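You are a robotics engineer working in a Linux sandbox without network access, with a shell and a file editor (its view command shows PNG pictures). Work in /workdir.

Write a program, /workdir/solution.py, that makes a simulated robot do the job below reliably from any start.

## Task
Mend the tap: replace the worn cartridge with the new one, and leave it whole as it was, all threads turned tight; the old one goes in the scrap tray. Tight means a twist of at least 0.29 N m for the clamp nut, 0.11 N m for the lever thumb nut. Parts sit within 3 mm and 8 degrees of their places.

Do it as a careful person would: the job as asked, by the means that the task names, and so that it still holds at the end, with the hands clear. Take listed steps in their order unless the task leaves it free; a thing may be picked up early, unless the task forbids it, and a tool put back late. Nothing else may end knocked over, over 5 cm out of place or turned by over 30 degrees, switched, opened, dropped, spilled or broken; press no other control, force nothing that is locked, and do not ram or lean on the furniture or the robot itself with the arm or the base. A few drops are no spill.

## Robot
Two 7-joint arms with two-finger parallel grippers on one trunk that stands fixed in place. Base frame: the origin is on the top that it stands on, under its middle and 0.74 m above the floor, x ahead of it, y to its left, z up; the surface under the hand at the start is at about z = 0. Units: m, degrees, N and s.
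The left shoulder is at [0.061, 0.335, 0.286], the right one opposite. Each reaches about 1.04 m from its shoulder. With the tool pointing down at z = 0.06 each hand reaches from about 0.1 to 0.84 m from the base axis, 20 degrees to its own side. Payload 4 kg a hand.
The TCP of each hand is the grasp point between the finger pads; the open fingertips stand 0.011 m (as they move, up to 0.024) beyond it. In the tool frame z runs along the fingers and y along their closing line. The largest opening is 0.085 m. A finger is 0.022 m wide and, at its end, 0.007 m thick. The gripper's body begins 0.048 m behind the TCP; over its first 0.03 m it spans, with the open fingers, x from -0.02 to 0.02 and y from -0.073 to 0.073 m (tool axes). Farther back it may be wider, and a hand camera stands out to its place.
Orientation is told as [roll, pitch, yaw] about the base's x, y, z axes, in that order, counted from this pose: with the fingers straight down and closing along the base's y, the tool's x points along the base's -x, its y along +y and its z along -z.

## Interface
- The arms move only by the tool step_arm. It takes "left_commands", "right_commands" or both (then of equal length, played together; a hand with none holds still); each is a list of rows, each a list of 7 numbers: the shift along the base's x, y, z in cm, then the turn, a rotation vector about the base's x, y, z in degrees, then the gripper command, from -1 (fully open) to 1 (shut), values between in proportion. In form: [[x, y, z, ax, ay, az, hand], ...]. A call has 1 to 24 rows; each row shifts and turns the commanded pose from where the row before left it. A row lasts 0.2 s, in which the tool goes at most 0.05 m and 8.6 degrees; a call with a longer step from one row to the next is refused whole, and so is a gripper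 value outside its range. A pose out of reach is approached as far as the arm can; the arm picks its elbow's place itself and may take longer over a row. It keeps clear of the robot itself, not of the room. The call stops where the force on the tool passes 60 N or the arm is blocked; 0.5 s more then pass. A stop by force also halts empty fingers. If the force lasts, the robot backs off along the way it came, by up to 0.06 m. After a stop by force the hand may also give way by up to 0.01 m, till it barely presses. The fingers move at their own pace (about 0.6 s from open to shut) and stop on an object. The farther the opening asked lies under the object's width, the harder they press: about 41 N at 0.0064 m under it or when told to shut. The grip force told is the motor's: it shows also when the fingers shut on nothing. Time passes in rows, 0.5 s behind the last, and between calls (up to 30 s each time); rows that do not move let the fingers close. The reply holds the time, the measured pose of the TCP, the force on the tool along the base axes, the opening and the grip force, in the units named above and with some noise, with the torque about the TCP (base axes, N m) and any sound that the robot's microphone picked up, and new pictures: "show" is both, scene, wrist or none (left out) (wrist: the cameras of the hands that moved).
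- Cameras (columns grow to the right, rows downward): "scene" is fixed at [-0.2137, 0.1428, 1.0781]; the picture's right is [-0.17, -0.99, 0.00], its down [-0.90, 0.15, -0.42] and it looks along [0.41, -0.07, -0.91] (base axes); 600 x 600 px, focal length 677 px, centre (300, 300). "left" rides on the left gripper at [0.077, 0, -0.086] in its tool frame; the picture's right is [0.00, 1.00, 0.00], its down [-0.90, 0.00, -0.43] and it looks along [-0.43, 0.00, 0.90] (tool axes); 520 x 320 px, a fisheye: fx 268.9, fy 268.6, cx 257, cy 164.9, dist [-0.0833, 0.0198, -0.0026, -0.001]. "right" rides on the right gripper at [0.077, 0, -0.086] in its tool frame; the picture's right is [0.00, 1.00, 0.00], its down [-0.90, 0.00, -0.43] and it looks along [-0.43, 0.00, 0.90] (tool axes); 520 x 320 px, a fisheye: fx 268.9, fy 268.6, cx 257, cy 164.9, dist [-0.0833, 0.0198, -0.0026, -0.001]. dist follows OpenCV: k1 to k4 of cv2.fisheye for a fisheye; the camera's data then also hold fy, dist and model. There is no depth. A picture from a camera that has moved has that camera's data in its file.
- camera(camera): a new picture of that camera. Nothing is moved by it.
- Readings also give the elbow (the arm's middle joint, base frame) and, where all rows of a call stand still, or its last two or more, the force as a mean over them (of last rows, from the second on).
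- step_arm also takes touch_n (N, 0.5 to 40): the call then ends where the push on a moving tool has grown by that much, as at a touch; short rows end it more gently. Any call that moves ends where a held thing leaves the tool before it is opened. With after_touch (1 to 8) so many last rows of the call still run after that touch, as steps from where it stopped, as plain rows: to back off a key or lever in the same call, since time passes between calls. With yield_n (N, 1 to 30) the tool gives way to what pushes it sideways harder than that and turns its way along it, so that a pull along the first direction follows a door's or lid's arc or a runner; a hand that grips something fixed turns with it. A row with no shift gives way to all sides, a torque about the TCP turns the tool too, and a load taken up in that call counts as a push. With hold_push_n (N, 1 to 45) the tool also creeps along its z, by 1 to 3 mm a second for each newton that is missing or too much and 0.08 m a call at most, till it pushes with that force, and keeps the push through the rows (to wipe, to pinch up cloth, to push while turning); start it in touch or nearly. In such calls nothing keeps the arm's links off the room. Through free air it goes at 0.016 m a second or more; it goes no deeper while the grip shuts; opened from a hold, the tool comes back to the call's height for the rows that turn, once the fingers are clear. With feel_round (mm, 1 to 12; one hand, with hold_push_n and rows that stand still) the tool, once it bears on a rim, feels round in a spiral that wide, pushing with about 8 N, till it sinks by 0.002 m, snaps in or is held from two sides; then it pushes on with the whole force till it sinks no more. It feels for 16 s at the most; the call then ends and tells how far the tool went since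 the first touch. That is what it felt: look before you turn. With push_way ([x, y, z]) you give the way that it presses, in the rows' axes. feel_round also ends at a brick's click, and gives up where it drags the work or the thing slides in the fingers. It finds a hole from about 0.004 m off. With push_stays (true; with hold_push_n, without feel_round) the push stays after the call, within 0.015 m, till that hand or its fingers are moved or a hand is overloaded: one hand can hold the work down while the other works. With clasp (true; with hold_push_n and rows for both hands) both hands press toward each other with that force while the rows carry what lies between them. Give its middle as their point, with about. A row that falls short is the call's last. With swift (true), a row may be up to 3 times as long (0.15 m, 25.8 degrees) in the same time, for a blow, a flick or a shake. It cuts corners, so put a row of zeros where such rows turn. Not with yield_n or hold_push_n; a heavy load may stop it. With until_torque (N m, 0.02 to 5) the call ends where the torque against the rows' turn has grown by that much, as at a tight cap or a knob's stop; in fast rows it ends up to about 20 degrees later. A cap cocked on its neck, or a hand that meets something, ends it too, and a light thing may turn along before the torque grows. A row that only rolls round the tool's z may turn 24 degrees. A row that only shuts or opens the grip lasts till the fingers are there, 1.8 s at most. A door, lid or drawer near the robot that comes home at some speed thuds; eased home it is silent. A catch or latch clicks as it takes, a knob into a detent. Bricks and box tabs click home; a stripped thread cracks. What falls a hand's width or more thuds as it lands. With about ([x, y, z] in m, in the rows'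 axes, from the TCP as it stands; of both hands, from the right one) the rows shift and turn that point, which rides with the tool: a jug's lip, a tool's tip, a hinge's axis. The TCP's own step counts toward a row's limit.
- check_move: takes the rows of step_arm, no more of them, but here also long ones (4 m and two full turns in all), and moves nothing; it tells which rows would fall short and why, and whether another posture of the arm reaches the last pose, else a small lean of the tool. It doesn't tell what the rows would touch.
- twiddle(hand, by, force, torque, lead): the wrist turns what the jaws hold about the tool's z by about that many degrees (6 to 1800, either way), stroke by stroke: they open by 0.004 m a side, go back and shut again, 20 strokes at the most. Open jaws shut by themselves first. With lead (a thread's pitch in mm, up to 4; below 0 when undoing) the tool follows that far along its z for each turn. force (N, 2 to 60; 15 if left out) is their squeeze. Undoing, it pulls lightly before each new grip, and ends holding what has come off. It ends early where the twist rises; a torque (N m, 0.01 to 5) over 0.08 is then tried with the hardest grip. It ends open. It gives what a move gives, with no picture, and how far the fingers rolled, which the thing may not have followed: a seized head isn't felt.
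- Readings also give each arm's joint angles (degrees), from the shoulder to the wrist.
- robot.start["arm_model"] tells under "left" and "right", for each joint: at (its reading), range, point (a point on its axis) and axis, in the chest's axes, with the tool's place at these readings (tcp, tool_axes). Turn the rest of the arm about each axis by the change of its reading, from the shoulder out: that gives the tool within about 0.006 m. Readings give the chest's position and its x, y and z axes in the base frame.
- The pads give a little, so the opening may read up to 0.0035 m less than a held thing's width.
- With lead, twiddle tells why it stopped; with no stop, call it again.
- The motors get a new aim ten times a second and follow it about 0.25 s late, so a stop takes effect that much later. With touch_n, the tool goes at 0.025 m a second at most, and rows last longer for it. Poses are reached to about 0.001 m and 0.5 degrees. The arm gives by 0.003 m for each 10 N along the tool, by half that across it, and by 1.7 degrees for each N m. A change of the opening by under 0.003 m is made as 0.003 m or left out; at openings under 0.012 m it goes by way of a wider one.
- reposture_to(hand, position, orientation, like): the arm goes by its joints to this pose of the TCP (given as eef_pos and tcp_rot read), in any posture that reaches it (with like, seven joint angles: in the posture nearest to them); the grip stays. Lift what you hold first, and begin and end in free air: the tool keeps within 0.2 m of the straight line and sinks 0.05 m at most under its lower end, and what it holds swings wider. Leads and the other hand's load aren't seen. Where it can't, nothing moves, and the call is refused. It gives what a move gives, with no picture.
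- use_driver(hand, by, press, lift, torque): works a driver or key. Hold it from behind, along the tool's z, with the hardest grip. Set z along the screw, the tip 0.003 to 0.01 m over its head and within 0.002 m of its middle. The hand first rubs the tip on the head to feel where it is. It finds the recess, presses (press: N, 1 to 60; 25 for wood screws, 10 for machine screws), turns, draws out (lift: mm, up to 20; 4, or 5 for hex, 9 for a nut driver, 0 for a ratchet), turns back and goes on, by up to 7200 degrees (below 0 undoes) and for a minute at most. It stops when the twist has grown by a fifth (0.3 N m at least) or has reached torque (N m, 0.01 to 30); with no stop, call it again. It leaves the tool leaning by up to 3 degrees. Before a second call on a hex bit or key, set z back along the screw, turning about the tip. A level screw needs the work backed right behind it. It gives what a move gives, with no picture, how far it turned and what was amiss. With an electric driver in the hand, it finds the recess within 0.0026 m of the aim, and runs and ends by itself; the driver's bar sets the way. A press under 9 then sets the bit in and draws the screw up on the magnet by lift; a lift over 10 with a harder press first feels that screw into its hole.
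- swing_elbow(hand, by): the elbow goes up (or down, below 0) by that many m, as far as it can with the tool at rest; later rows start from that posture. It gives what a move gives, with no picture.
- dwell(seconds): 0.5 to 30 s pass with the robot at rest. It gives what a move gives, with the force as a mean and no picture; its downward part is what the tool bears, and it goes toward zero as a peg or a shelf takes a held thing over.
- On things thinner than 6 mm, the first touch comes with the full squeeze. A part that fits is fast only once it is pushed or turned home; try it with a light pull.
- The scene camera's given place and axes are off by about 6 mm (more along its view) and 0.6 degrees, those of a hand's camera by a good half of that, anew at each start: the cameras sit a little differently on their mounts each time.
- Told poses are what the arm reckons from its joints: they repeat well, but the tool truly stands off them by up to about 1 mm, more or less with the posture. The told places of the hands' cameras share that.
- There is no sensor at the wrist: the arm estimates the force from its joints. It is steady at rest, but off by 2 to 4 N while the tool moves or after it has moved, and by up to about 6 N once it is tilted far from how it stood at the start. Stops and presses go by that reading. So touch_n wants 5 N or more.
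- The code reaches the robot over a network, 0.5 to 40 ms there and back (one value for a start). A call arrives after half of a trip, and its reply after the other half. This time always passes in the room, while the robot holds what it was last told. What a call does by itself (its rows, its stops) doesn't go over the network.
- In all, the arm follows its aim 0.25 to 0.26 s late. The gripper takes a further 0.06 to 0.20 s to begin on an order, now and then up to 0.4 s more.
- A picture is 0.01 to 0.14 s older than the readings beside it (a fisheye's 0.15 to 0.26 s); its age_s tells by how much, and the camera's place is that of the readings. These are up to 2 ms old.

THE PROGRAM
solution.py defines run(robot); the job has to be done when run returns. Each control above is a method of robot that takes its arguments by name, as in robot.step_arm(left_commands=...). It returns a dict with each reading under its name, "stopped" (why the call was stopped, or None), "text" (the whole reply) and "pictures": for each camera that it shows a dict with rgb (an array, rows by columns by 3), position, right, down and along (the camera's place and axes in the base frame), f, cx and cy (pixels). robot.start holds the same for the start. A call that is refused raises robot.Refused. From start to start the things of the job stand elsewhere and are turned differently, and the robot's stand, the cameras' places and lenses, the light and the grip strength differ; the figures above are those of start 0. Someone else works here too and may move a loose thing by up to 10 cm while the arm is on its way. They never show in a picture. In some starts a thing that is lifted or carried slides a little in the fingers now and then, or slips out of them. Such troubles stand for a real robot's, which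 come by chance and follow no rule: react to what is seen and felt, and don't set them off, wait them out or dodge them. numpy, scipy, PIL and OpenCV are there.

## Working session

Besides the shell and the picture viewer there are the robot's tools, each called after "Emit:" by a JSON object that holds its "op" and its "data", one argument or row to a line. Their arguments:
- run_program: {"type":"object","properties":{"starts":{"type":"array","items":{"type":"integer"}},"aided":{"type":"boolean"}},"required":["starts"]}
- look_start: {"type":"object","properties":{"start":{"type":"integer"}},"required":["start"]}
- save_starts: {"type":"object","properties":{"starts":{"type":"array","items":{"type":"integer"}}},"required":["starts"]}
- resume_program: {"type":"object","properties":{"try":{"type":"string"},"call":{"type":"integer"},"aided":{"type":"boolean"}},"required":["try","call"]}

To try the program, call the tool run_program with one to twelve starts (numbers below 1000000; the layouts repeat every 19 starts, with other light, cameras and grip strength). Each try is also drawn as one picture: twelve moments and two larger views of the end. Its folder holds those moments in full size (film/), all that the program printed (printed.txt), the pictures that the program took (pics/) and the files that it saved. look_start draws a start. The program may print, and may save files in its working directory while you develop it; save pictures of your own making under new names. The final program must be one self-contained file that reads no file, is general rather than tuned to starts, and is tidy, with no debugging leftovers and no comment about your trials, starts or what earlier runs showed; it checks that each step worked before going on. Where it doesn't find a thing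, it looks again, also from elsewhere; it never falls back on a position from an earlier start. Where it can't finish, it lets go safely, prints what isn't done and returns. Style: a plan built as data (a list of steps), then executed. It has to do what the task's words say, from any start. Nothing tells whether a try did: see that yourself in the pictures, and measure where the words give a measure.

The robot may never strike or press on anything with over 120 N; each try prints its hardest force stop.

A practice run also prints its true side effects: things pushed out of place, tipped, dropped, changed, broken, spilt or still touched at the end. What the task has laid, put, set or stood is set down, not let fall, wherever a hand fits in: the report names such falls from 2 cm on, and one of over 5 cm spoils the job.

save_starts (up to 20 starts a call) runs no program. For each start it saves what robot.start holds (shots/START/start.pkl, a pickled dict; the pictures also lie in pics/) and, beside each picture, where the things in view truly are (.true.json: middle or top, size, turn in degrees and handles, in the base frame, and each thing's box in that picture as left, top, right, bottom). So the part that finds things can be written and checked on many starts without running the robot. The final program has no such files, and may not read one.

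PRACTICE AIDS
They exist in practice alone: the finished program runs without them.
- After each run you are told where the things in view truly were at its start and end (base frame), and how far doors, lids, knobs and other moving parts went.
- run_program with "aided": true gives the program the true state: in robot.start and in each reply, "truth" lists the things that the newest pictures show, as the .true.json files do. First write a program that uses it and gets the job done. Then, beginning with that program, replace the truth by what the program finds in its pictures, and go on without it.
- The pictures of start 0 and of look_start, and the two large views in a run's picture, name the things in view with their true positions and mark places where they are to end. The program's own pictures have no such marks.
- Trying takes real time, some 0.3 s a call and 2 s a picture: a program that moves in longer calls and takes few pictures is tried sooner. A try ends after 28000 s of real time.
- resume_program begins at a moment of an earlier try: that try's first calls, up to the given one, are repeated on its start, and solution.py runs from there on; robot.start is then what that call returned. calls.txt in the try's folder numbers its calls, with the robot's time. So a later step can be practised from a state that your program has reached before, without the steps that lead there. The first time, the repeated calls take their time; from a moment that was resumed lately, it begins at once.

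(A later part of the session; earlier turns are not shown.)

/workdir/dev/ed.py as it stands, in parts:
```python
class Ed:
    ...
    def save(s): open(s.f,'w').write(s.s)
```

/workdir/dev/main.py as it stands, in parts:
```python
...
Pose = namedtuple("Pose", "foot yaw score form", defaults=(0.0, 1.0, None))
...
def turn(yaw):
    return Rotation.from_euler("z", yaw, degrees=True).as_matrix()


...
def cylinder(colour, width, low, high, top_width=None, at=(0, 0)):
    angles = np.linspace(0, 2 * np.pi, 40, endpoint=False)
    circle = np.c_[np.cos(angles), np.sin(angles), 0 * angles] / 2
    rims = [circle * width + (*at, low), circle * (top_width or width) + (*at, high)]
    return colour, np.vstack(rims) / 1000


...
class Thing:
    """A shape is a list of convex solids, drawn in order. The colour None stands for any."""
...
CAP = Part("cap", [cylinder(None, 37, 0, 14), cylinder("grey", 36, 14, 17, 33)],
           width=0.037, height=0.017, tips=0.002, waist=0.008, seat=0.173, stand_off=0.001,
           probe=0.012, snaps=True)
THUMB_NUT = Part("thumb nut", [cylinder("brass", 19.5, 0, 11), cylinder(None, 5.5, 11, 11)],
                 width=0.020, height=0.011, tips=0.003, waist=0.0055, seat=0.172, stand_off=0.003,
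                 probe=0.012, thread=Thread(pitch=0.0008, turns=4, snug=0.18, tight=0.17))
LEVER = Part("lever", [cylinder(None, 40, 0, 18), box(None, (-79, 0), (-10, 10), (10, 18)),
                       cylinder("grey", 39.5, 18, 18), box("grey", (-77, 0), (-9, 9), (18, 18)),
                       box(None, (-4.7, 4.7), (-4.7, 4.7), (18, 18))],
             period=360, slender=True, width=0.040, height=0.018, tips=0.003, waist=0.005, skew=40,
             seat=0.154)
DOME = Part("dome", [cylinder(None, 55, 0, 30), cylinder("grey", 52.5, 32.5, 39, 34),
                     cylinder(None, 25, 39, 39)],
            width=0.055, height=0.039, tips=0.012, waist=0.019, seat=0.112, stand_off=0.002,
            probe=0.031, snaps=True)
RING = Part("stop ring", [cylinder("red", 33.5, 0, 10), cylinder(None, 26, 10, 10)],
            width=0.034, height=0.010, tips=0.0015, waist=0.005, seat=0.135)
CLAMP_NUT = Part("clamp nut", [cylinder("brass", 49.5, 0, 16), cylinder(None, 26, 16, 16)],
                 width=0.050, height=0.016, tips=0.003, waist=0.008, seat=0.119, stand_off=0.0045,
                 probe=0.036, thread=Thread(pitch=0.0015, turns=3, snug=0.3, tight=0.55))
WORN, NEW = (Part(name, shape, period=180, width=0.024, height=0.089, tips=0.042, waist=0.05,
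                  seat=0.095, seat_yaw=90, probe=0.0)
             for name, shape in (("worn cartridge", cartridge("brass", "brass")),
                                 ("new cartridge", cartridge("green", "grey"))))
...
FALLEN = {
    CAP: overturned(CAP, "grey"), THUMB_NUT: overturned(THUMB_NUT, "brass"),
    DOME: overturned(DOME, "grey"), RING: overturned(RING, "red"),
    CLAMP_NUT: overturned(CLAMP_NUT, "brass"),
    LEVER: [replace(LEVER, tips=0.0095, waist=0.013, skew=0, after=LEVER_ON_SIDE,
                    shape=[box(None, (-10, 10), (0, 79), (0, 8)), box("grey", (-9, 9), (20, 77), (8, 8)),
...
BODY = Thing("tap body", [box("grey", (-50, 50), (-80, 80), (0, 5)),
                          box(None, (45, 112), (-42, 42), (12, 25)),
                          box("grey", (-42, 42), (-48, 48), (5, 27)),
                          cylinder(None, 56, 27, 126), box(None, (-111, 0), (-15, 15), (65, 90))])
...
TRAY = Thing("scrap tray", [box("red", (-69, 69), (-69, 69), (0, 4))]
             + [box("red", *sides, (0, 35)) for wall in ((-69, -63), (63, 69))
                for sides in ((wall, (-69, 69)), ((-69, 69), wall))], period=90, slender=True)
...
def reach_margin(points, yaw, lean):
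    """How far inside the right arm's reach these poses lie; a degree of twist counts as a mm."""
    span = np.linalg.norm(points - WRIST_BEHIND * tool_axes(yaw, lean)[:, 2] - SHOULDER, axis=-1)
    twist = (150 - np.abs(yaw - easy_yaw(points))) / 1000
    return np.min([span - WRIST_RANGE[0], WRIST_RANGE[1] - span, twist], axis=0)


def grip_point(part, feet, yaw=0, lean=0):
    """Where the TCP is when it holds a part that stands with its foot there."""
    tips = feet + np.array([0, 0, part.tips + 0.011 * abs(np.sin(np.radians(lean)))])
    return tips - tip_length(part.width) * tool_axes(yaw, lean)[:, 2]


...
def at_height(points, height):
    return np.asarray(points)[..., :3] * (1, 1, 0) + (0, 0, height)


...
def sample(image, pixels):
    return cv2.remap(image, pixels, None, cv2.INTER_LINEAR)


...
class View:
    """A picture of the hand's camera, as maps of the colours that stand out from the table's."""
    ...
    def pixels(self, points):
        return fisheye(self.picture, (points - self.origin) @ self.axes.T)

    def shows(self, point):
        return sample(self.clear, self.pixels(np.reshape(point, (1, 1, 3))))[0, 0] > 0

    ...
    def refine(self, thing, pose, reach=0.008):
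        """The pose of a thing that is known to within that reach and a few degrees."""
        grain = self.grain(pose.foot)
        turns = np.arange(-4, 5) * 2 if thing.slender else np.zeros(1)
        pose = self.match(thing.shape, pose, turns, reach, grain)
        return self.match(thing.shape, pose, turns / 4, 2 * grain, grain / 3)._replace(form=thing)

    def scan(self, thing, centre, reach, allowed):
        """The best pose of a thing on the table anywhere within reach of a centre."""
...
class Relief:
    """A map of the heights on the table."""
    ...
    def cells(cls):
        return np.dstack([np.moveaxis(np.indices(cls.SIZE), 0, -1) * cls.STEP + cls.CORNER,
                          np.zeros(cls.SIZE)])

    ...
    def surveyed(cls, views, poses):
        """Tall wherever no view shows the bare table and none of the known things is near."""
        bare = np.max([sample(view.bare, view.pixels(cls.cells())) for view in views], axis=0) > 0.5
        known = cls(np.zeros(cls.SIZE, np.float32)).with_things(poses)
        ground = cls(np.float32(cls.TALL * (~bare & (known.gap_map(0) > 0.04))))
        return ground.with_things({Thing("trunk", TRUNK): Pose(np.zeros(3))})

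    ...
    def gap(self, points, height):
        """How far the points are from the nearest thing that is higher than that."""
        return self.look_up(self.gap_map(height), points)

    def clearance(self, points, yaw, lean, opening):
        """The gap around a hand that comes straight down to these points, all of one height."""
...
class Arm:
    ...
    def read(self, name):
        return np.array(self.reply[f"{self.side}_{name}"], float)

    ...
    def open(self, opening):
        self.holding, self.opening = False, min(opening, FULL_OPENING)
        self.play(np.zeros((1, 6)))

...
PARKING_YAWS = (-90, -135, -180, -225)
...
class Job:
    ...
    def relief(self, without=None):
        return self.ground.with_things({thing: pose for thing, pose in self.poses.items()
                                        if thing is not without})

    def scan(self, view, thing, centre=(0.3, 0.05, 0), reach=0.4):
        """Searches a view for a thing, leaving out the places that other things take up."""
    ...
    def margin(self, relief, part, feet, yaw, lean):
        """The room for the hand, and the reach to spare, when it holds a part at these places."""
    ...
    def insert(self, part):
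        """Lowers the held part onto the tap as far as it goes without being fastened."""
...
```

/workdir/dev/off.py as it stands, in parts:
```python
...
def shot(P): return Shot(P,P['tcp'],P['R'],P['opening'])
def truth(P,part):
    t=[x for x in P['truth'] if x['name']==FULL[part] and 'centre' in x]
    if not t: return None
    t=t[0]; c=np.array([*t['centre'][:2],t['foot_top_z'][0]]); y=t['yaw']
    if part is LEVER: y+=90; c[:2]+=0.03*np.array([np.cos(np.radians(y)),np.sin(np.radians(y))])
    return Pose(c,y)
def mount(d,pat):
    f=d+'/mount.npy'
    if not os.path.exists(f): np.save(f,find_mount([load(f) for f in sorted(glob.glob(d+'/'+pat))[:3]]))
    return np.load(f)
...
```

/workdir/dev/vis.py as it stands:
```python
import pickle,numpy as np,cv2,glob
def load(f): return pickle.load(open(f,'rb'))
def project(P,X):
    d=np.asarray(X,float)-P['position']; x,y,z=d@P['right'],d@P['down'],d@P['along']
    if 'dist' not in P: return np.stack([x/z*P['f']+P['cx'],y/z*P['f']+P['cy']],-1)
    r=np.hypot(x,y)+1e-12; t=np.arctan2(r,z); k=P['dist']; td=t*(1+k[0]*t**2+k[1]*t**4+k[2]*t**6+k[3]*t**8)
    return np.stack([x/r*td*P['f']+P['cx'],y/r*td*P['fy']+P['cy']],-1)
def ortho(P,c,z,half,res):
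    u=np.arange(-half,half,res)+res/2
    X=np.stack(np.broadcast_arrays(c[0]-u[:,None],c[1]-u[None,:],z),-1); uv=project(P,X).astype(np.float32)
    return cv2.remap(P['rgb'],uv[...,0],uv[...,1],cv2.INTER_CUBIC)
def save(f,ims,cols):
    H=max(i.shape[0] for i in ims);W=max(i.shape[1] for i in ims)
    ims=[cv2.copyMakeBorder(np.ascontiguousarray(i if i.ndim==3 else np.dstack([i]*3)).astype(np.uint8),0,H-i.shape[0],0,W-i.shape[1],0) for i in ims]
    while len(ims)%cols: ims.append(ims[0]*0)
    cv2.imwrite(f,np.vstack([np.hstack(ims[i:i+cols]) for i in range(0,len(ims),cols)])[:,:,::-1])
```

View /workdir/dev/a.png

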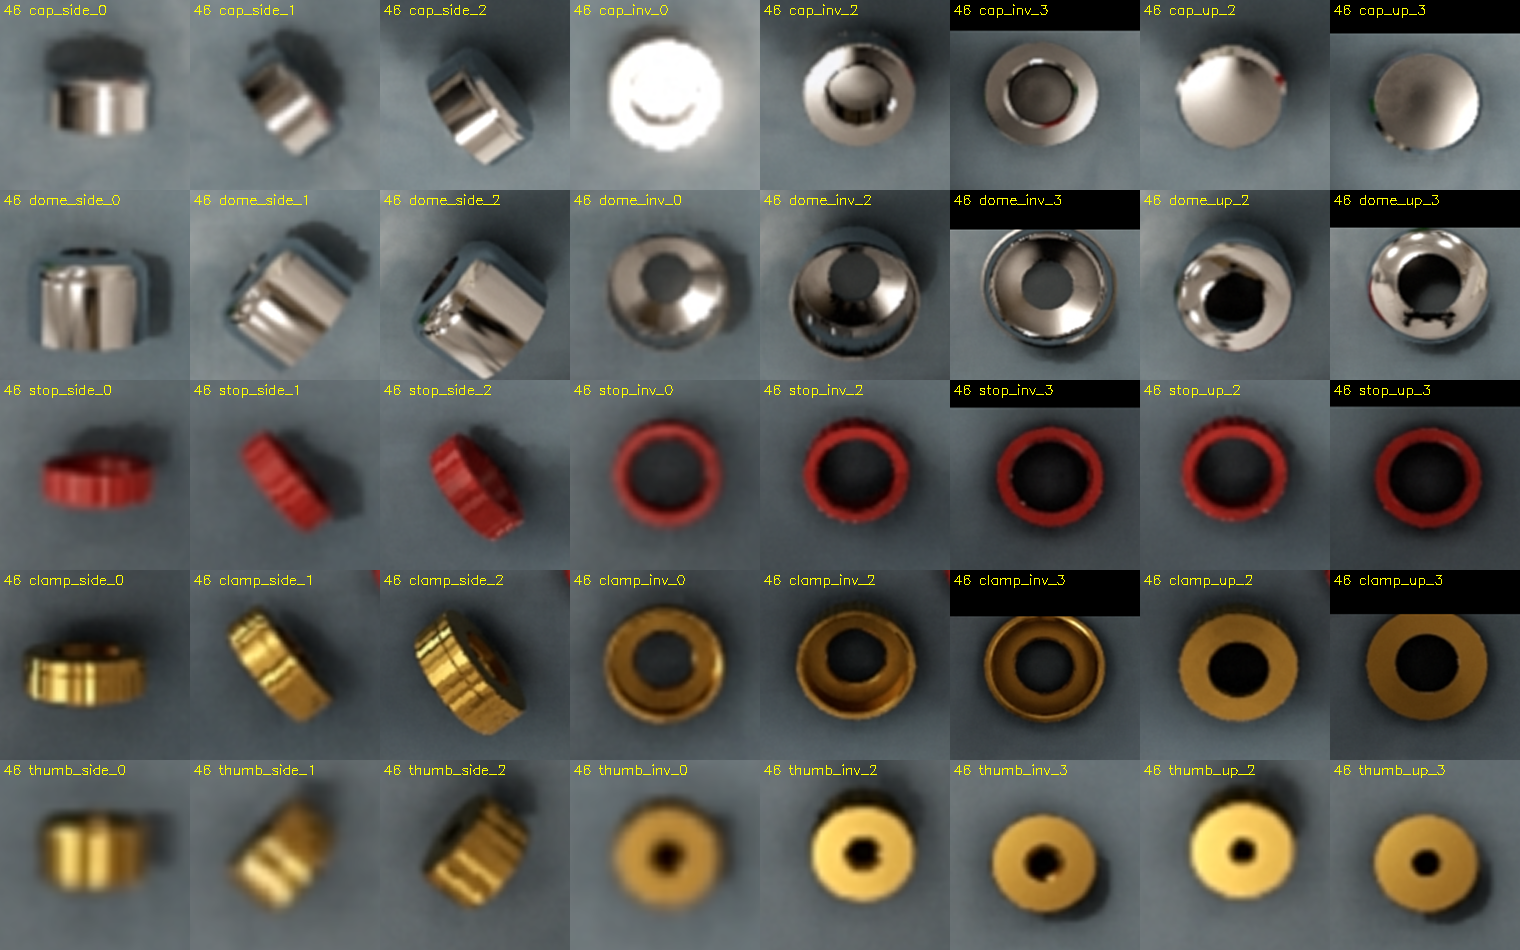

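```bash
cd /workdir && sed -n '/## cap/,/## thumb/p' runs/032_start39/log.txt | head -14 | cut -c1-190; cat > dev/t4.py <<'E'
import sys,re,pickle; sys.path.insert(0,'dev')
from off import *
def job_of(d):
    c=d+'/job.pk'
    if not os.path.exists(c):
        fs=sorted(glob.glob(d+'/0*.pkl'))[:6]; m=mount(d,'00*_survey.pkl'); Ps=[load(f) for f in fs]
        views=[View(shot(P),m) for P in Ps]
        t=lambda p:[x for x in (truth(P,p) for P in Ps) if x][0]
        bare=np.max([sample(v.bare,v.pixels(Relief.cells())) for v in views],axis=0)
        pickle.dump((bare,tuple(t(DOME))[:2],tuple(t(TRAY))[:2],tuple(t(NEW))[:2]),open(c,'wb'))
    bare,dome,tray,new=pickle.load(open(c,'rb'))
    j=Job(None); j.poses={BODY:Pose(at_height(dome[0],0),0),TRAY:Pose(*tray),NEW:Pose(*new)}
    class V:
        pass
    v=V(); v.bare=bare; v.pixels=lambda c: np.float32(np.dstack(np.meshgrid(np.arange(280),np.arange(200))))
    j.ground=Relief.surveyed([v],j.poses); return j
def show(j,masks):
    h=j.relief().heights; im=np.dstack([np.clip(h*1500,0,200)]*3).astype(np.uint8)
    for c,m in enumerate(masks): im[...,c][cv2.resize(np.uint8(m),(280,200),interpolation=0)>0]=255
    return cv2.resize(im[::-1,::-1],None,fx=1.4,fy=1.4,interpolation=0)
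if __name__=='__main__':
    ims=[]
    for s in (39,40,42,43,44,45,46,47,48,49,50,51):
        j=job_of(f'runs/031_start{s}'); r=j.relief(); feet=Relief.cells()[::2,::2]; A=B=False
        for yaw in PARKING_YAWS:
            room,reach=np.min([j.margin(r,CLAMP_NUT,feet,yaw,l) for l in (0,50,-40)],axis=0)
            A=A|((room>0.005)&(reach>0.005)); B=B|(room>0.005)
        ims.append(show(j,[A,A&False,B]))
    save('dev/a.png',ims,4)
E
python dev/t4.py
```

```text
## cap
14 travel<reach_for<lift_off t61 p 273.5 180.8 249.9 r -0.3 0.2 -90.1 F 2 2 0 T -0.06 o 57.3 g0 q7 23 ey -0.11 
15 reach_for<lift_off<exercise t62 p 273.5 181.1 222.6 r -0.3 0.2 -90.1 F -1 2 -0 T -0.35 o 57.3 g0 q7 22 ey -0.10 
16 lower<reach_for<lift_off t64 p 273.9 181.5 197.6 r -0.3 0.2 -90.1 F -0 2 -1 T -0.05 o 57.3 g0 q7 22 ey -0.10 
17 open<grip<lift_off t66 p 274.7 181.5 197.7 r -0.1 0.2 -90.1 F 1 1 -1 T -0.04 o 36.7 g41 q7 23 ey -0.09 
18 lift_off<exercise t67 p 273.7 181.8 218.4 r -0.1 0.2 -90.1 F 0 3 -1 T -0.18 o 36.7 g41 q7 23 ey -0.10 ['heard: pop']
19 rise<lift_off<exercise t68 p 273.7 181.1 249.9 r -0.1 0.2 -90.1 F -1 3 -3 T -0.04 o 36.7 g41 q7 23 ey -0.10 
21 travel<set_down<exercise t70 p 342.1 -107.5 249.5 r -0.4 0.1 -90.0 F 1 2 -1 T -0.03 o 0.0 g33 q7 53 ey -0.28 ['heard: thud', 'stopped in row 9 (right hand): the held thing left the tool; 
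22 travel<set_down<exercise t72 p 342.0 -107.5 249.5 r -0.3 0.1 -90.0 F 0 2 -1 T -0.05 o 0.0 g33 q7 53 ey -0.28 
   SETBACK the part slipped out of the fingers
23 open<release<let_go t74 p 342.0 -107.5 249.4 r -0.3 0.1 -90.0 F 0 2 -1 T -0.05 o 51.9 g0 q7 53 ey -0.28 
24 travel<centre_on_stem t76 p 274.1 181.7 249.8 r 0.1 -0.3 -84.9 F -1 -1 -0 T 0.00 o 60.1 g0 q7 26 ey -0.11 
25 centre_on_stem t77 p 274.3 181.4 225.5 r 0.1 0.0 -84.9 F 0 2 -1 T -0.28 o 60.1 g0 q7 26 ey -0.10 
26 rest<shoot<look t78 p 274.2 181.3 225.4 r 0.1 0.0 -84.9 F 0 2 -1 T -0.28 o 60.1 g0 q7 26 ey -0.10 
```

View /workdir/dev/a.png

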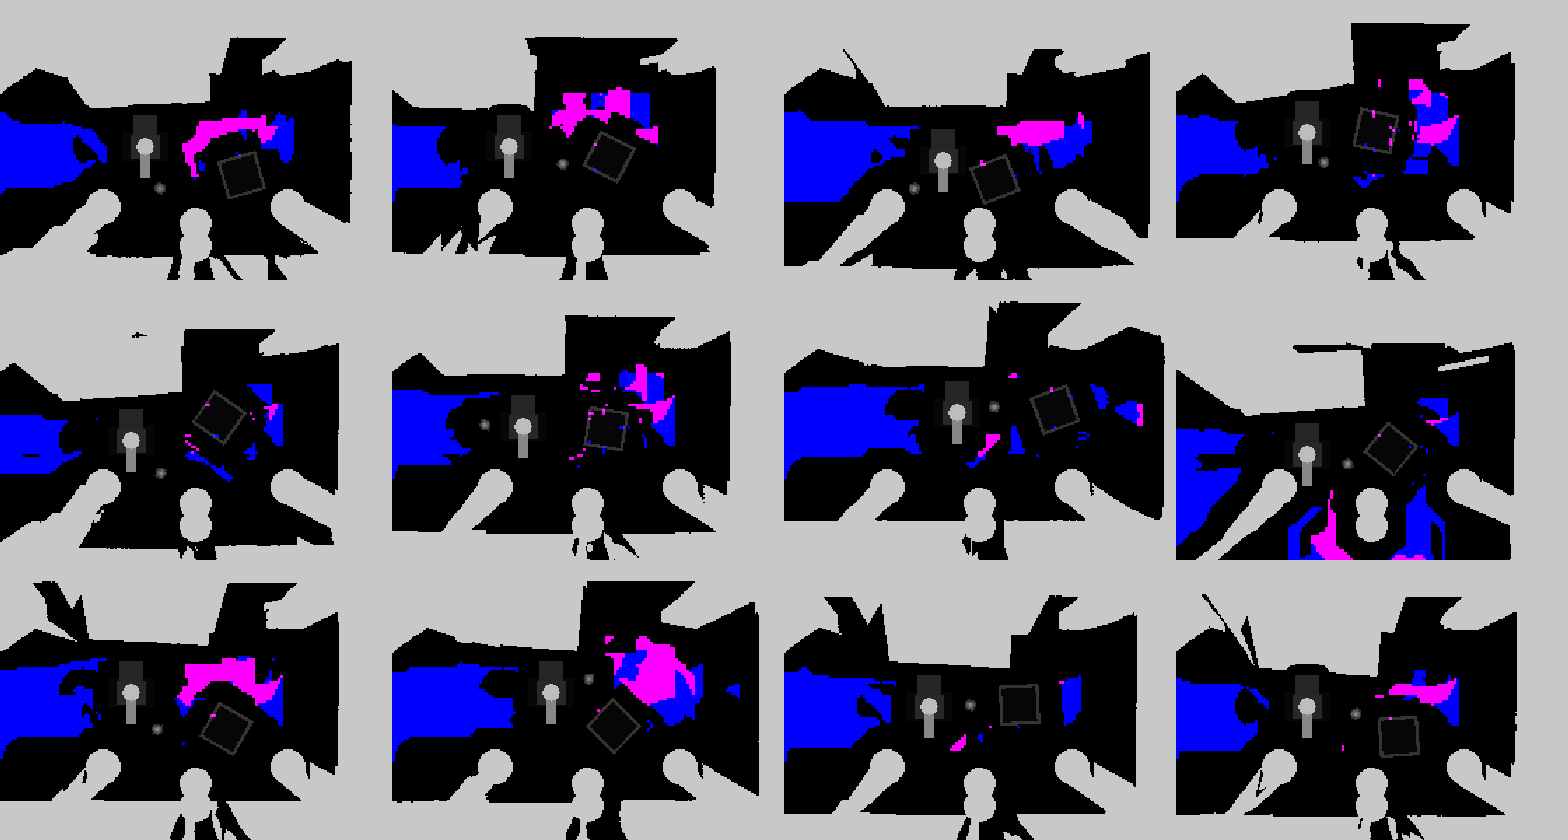

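```bash
cd /workdir && cat > dev/t5.py <<'E'
import sys; sys.path.insert(0,'dev')
from t4 import *
ims=[]
for s in (39,40,42,43,44,45,46,47,48,49,50,51):
    j=job_of(f'runs/031_start{s}'); r=j.relief(); feet=Relief.cells()[::2,::2]; Ms=[]
    for leans in ((50,-40),(60,-30)):
        A=False
        for yaw in range(-330,0,15):
            room,reach=j.margin(r,CLAMP_NUT,feet,yaw,0)
            for l in leans:
                p=grip_point(CLAMP_NUT,feet,yaw,l)
                room=np.minimum(room,r.clearance(p,yaw,l,0.064)); reach=np.minimum(reach,reach_margin(p,yaw,l))
            A=A|((room>0.005)&(reach>0.005)&(r.gap(feet,0)>0.035))
        Ms.append(A)
    ims.append(show(j,[Ms[0],Ms[1]]))
save('dev/a.png',ims,4)
E
python dev/t5.py
```

```text
(no output)
```

View /workdir/dev/a.png

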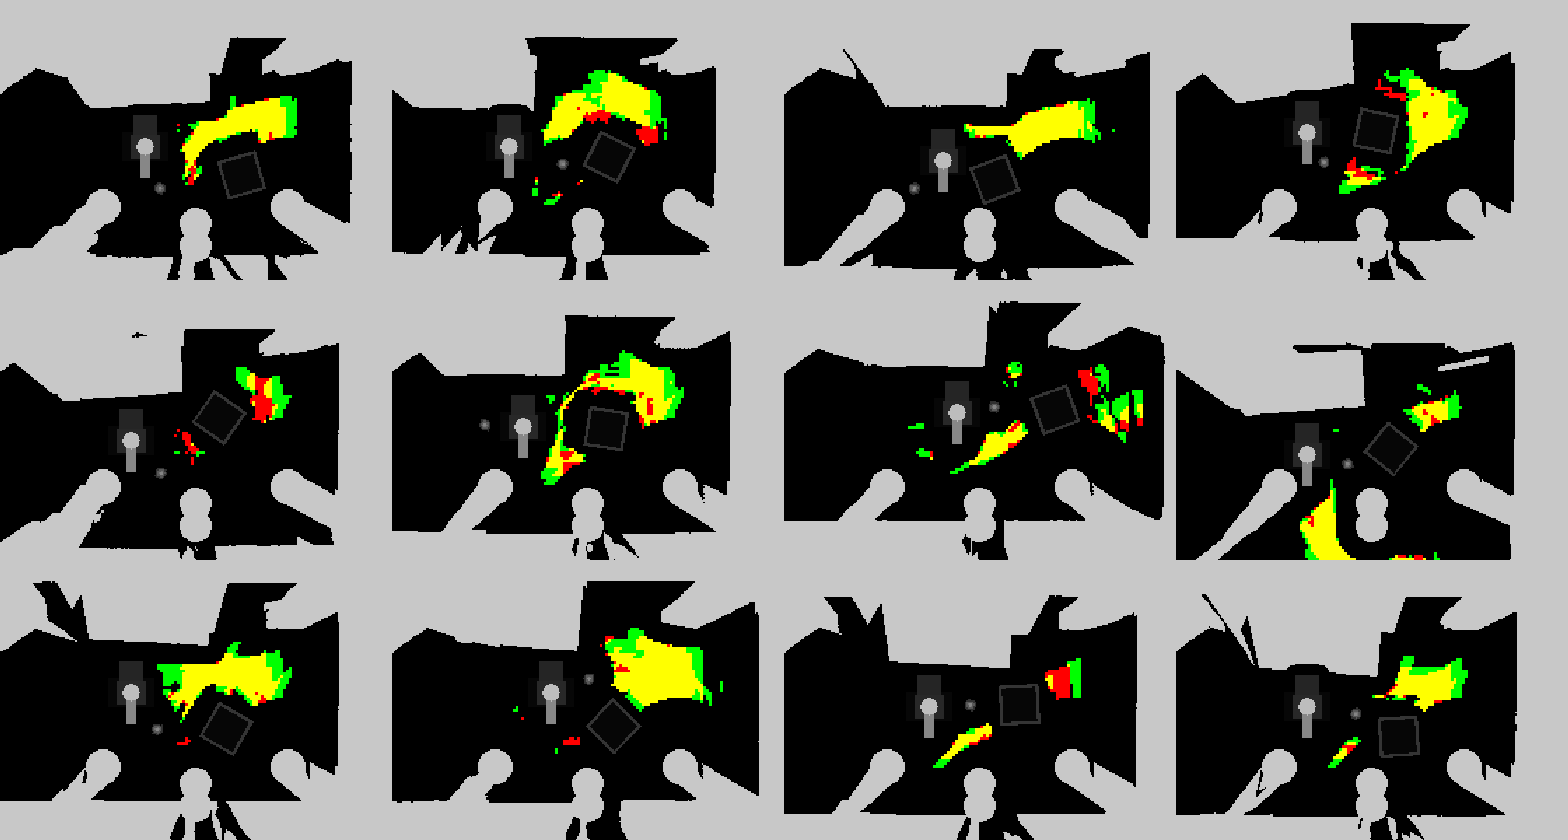

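```bash
cd /workdir && cat > dev/t6.py <<'E'
import sys; sys.path.insert(0,'dev')
from off import *
np.set_printoptions(precision=2,suppress=True,linewidth=220)
def polar(v,c,rs):
    a=np.linspace(0,2*np.pi,48,endpoint=False)
    p=c+np.stack([np.outer(np.cos(a),rs),np.outer(np.sin(a),rs),np.zeros((48,len(rs)))],-1)
    return sample(v.shades,v.pixels(p)).mean(2)
for nm,part,rs in (('thumb',THUMB_NUT,np.arange(1,8.1,0.5)),('cap',CAP,np.arange(5,17.1,1)),('clamp',CLAMP_NUT,np.arange(10,25.1,1)),('dome',DOME,np.arange(6,29,1.5))):
    print(nm,rs)
    for st in ('up','inv'):
        for f in sorted(glob.glob(f'runs/032_*/d_{nm}_{st}_[23].pkl')):
            P=load(f); v=View(shot(P),P['mount']); t=truth(P,part) or Pose(P['foot'])
            p=v.refine(part,Pose(at_height(t.foot,0)),reach=0.003)
            g=polar(v,p.foot+(0,0,part.height),rs/1000)
            print(st,f[14:16],f[-5],f'{p.score:.2f}',np.int32(100*np.median(np.abs(np.diff(g,axis=1)),axis=0)))
E
python dev/t6.py
```

```text
thumb [1.  1.5 2.  2.5 3.  3.5 4.  4.5 5.  5.5 6.  6.5 7.  7.5 8. ]
up 39 2 0.84 [12 33 43 35 18  5  0  1  0  0  0  0  1  1]
up 39 3 0.91 [ 3 38 68 52 19  1  1  0  0  0  0  0  0  0]
up 44 2 0.65 [26 55 55 38 13  2  0  0  0  0  0  0  0  0]
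up 44 3 0.91 [ 9 15 60 55 19  1  1  0  0  0  0  0  0  0]
up 46 2 0.86 [35 49 51 34 17  4  0  1  0  0  0  0  0  1]
up 46 3 0.90 [ 3 29 59 50 18  1  1  0  0  0  0  0  0  0]
inv 39 2 0.82 [12 22 31 31 31 21 11  4  0  0  0  0  0  1]
inv 39 3 0.90 [ 3  9 28 34 45 39 18  1  1  0  0  0  0  0]
inv 43 2 0.84 [ 9 20 36 41 40 25 12  3  0  0  0  0  0  1]
inv 43 3 0.89 [ 4  5 26 38 33 30 13  1  1  0  0  0  0  0]
inv 44 2 0.73 [ 3  9 30 49 51 34 13  3  0  0  0  0  0  0]
inv 44 3 0.88 [ 5  9 12 31 37 36 14  1  0  0  0  0  0  1]
inv 46 2 0.86 [10 20 29 39 40 27 13  3  0  0  0  0  0  1]
inv 46 3 0.89 [ 2  9 27 36 40 37 16  1  1  0  0  0  0  0]
cap [ 5.  6.  7.  8.  9. 10. 11. 12. 13. 14. 15. 16. 17.]
up 43 2 0.85 [ 0  0  0  1  1  1  1  1  0  2  5 27]
up 43 3 0.76 [4 6 4 4 2 1 1 1 2 1 4 5]
up 44 2 0.69 [ 0  0  1  1  1  1  1  1  0  0  1 13]
up 44 3 0.71 [ 6  4  4  3  3  3  3  2  2  3  7 13]
up 46 2 0.71 [ 2  2  1  1  1  0  0  0  0  0  3 12]
up 46 3 0.70 [6 6 5 4 3 2 1 1 0 1 4 7]
inv 43 2 0.81 [11 13 23 18 14  6 11  6  1  1  1  3]
inv 43 3 0.76 [  8  12   9  11  14 116  10  16   1   1   0   1]
inv 44 2 0.72 [ 4  2  3 17 23 11 13  5  1  0  0  2]
inv 44 3 0.79 [10  9 10 15 17 73 21 11  1  1  1  2]
inv 46 2 0.73 [ 5  6  7 21 17  7  9  8  1  1  0  2]
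inv 46 3 0.80 [ 4  5  5  5 22 79 13 17  1  1  1  1]
clamp [10. 11. 12. 13. 14. 15. 16. 17. 18. 19. 20. 21. 22. 23. 24. 25.]
up 46 2 0.86 [ 5 35 71 26  1  1  1  0  0  0  0  1  2  6 34]
up 46 3 0.85 [ 2 13 85 17  3  0  0  0  0  0  0  0  1  2 36]
inv 46 2 0.77 [ 6  5  6  6  6  7  5  5  4  2  5 20 22 11 29]
inv 46 3 0.83 [ 8 41 33  3  3  6 10 10  8  5  7 65 15 13 33]
dome [ 6.   7.5  9.  10.5 12.  13.5 15.  16.5 18.  19.5 21.  22.5 24.  25.5 27.  28.5]
up 43 2 0.77 [ 2  2  3 43 65  8  9  6  5  8  9  8  4  2  1]
up 43 3 0.75 [  2   2   2  10 108   7   2   2   1   1   7  65  14   4   2]
up 44 2 0.75 [ 5  6  5 37 75 11 10  5  4  4 12  8  8  2  2]
up 44 3 0.76 [  5   4   4  12 105   5   2   3   1   1   5  50  10   4   4]
up 46 2 0.73 [ 3  5  4 34 86 23  4  4  1  2 10 14 10  2  1]
up 46 3 0.74 [  2   2   2  17 120  14   9   7   5   6  10  46  21   3   2]
inv 39 2 0.41 [15 17  9  9  8  5  2  5  6 12 24 13 16  4  3]
inv 39 3 0.53 [ 4 18  7  3  3  3  4  8 11 20 18 28 27  8  4]
inv 43 2 0.43 [17 16 19 14 11 10  7  8 11  9  5  5  4  2  1]
inv 43 3 0.58 [ 3 10  6  3  3  2  2  4  8 17 15 13 22 15  3]
inv 44 2 0.40 [16 10 20  9 11 11 10  8 12 12  6  7  4  3  2]
inv 44 3 0.55 [ 9  8  5  5  8  7  3  3  7 14 12 10 14 27  6]
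inv 46 2 0.39 [19 24 10  8 13  5  4  5 10  9 20 25 12  6  3]
inv 46 3 0.55 [ 4  8  6  5  6  4  3  5 10 16 14 14 27  8 10]
```

```bash
cd /workdir && cat > dev/t7.py <<'E'
import sys; sys.path.insert(0,'dev')
from off import *
# lever dot
for s in (43,44,46,50):
    d=f'runs/031_start{s}'; m=mount(d,'00*_survey.pkl')
    log=open(d+'/log.txt').read(); seg=log[log.index('## fit the lever'):log.index('## fit the thumb')]
    ns=[l.split()[0] for l in seg.split('\n') if 'shoot' in l]
    for n in ns:
        P=load(f'{d}/{int(n):03d}_look.pkl'); v=View(shot(P),m); t=truth(P,LEVER)
        g=np.dstack(np.meshgrid(np.arange(-85,-55)/1000,np.arange(-12,13)/1000,[0.018])); r=sample(v.colours['red'],v.pixels(g@turn(t.yaw).T+t.foot))
        print(s,n,round(P['tcp'][2],3),'max %.2f sum %.1f'%(r.max(),r.sum()),np.round((g*r[...,None]).sum((0,1))/(r.sum()+1e-9)*1000,1)[:2],end=' | ')
    print()
# dome inverted
Ps=[load(f) for f in sorted(glob.glob('runs/032_*/d_dome_inv_*.pkl'))]; Vs=[View(shot(P),P['mount']) for P in Ps]
def ev(name,shape):
    th=Thing('x',shape); out=[]
    for P,v in zip(Ps,Vs):
        t=truth(P,DOME) or Pose(P['foot']); p=v.refine(th,Pose(at_height(t.foot,0)),reach=0.015); out.append((p.score,1000*np.linalg.norm((p.foot-t.foot)[:2])))
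    o=np.array(out).reshape(-1,4,2); print(name,'score',o[...,0].mean(0),'min',o[...,0].min(0),'err',o[...,1].max(0))
print(len(Ps))
ev('up',DOME.shape)
for D,z in ((54,39),(50,30),(50,20),(48,15),(46,9)):
    ev((D,z),[cylinder(None,55,9,39),cylinder('grey',D,z,z),cylinder(None,25,2,2)])
ev('hull',[cylinder('grey',46,9,39,54),cylinder(None,25,2,2)])
ev('hull2',[cylinder('grey',46,15,30,50),cylinder(None,25,2,2)])
for nm,part in (('cap',CAP),('dome',DOME),('stop',RING),('clamp',CLAMP_NUT),('thumb',THUMB_NUT)):
    out=[]
    for f in sorted(glob.glob(f'runs/032_*/d_{nm}_side_*.pkl')):
        P=load(f); v=View(shot(P),P['mount']); t=truth(P,part) or Pose(P['foot']); c=at_height(t.foot,0)
        if not v.shows(c): continue
        p=v.scan(FALLEN[part][0],c,0,None); q=v.scan(part,c,0,None)
        out.append(f"{f[-5]}:{p.score:.2f}/{q.score:.2f} e{1000*np.linalg.norm(p.foot-c):.0f}")
    print(nm,' '.join(out))
E
python dev/t7.py
```

```text
43 399 0.25 max 0.36 sum 3.2 [-65.4   5. ] | 43 404 0.046 max 0.93 sum 6.5 [-66.8   4. ] | 43 407 0.026 max 0.77 sum 6.0 [-67.1   3.8] | 43 420 0.25 max 0.48 sum 4.1 [-66.3   4.3] | 
44 400 0.249 max 0.34 sum 3.3 [-65.1   3.4] | 44 405 0.047 max 0.83 sum 6.4 [-65.7   4. ] | 44 408 0.026 max 0.93 sum 8.1 [-65.7   4.2] | 44 421 0.25 max 0.38 sum 2.7 [-67.9   4.4] | 
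46 402 0.25 max 0.59 sum 9.0 [-66.9   4.2] | 46 407 0.046 max 0.89 sum 7.2 [-67.    4.1] | 46 410 0.026 max 0.81 sum 7.2 [-67.5   4.2] | 46 423 0.25 max 0.50 sum 5.3 [-68.6   4.8] | 
50 399 0.25 max 0.34 sum 4.2 [-67.4   4.2] | 50 404 0.046 max 1.00 sum 57.6 [-66.6   4. ] | 50 407 0.026 max 1.00 sum 58.6 [-66.7   4. ] | 50 420 0.25 max 0.49 sum 4.4 [-67.8   4. ] | 
16
up score [0.5  0.55 0.42 0.56] min [0.46 0.52 0.39 0.53] err [3.53 2.96 5.36 3.91]
(54, 39) score [0.7  0.7  0.7  0.67] min [0.66 0.67 0.67 0.65] err [2.62 2.92 1.08 1.87]
(50, 30) score [0.66 0.66 0.59 0.76] min [0.63 0.62 0.55 0.74] err [5.01 3.83 5.92 1.62]
(50, 20) score [0.71 0.69 0.57 0.8 ] min [0.68 0.63 0.54 0.78] err [3.74 2.79 0.97 1.64]
(48, 15) score [0.65 0.66 0.53 0.78] min [0.6  0.62 0.5  0.76] err [5.01 3.74 4.78 1.64]
(46, 9) score [0.69 0.74 0.62 0.69] min [0.63 0.72 0.61 0.68] err [2.5  3.61 1.82 1.85]
hull score [0.67 0.68 0.62 0.64] min [0.65 0.65 0.6  0.62] err [3.28 3.27 0.77 1.99]
hull2 score [0.56 0.6  0.46 0.63] min [0.54 0.57 0.45 0.61] err [4.77 4.36 5.76 1.31]
cap 0:0.53/0.46 e1 1:0.61/0.44 e0 2:0.53/0.42 e1 3:0.66/0.45 e1 0:0.49/0.52 e4 1:0.53/0.45 e4 2:0.58/0.39 e1 3:0.64/0.44 e0 0:0.45/0.47 e2 1:0.51/0.43 e3 2:0.55/0.36 e1 3:0.62/0.44 e1
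dome 0:0.58/0.50 e2 1:0.61/0.45 e1 2:0.59/0.49 e1 3:0.57/0.44 e5 0:0.48/0.48 e12 1:0.53/0.44 e5 2:0.52/0.50 e3 3:0.57/0.47 e4 0:0.59/0.43 e1 1:0.55/0.46 e3 2:0.52/0.47 e1 3:0.54/0.44 e6 0:0.52/0.42 e2 1:0.57/0.44 e1 2:0.56/0.45 e1 3:0.53/0.43 e7
stop 0:0.83/0.33 e3 1:0.83/0.30 e3 2:0.85/0.32 e2 3:0.87/0.19 e1 0:0.82/0.33 e0 1:0.82/0.29 e0 2:0.85/0.36 e1 3:0.85/0.20 e1
clamp 0:0.77/0.35 e1 1:0.79/0.36 e1 2:0.77/0.33 e1 3:0.87/0.24 e1
thumb 0:0.77/0.52 e2 1:0.72/0.50 e3 2:0.78/0.51 e1 3:0.71/0.45 e0 0:0.75/0.58 e2 1:0.72/0.53 e1 2:0.75/0.52 e0 3:0.83/0.58 e1 0:0.72/0.58 e1 1:0.68/0.52 e1 2:0.68/0.54 e1 3:0.82/0.54 e0 0:0.75/0.55 e1 1:0.70/0.50 e0 2:0.80/0.56 e0 3:0.67/0.42 e0
```

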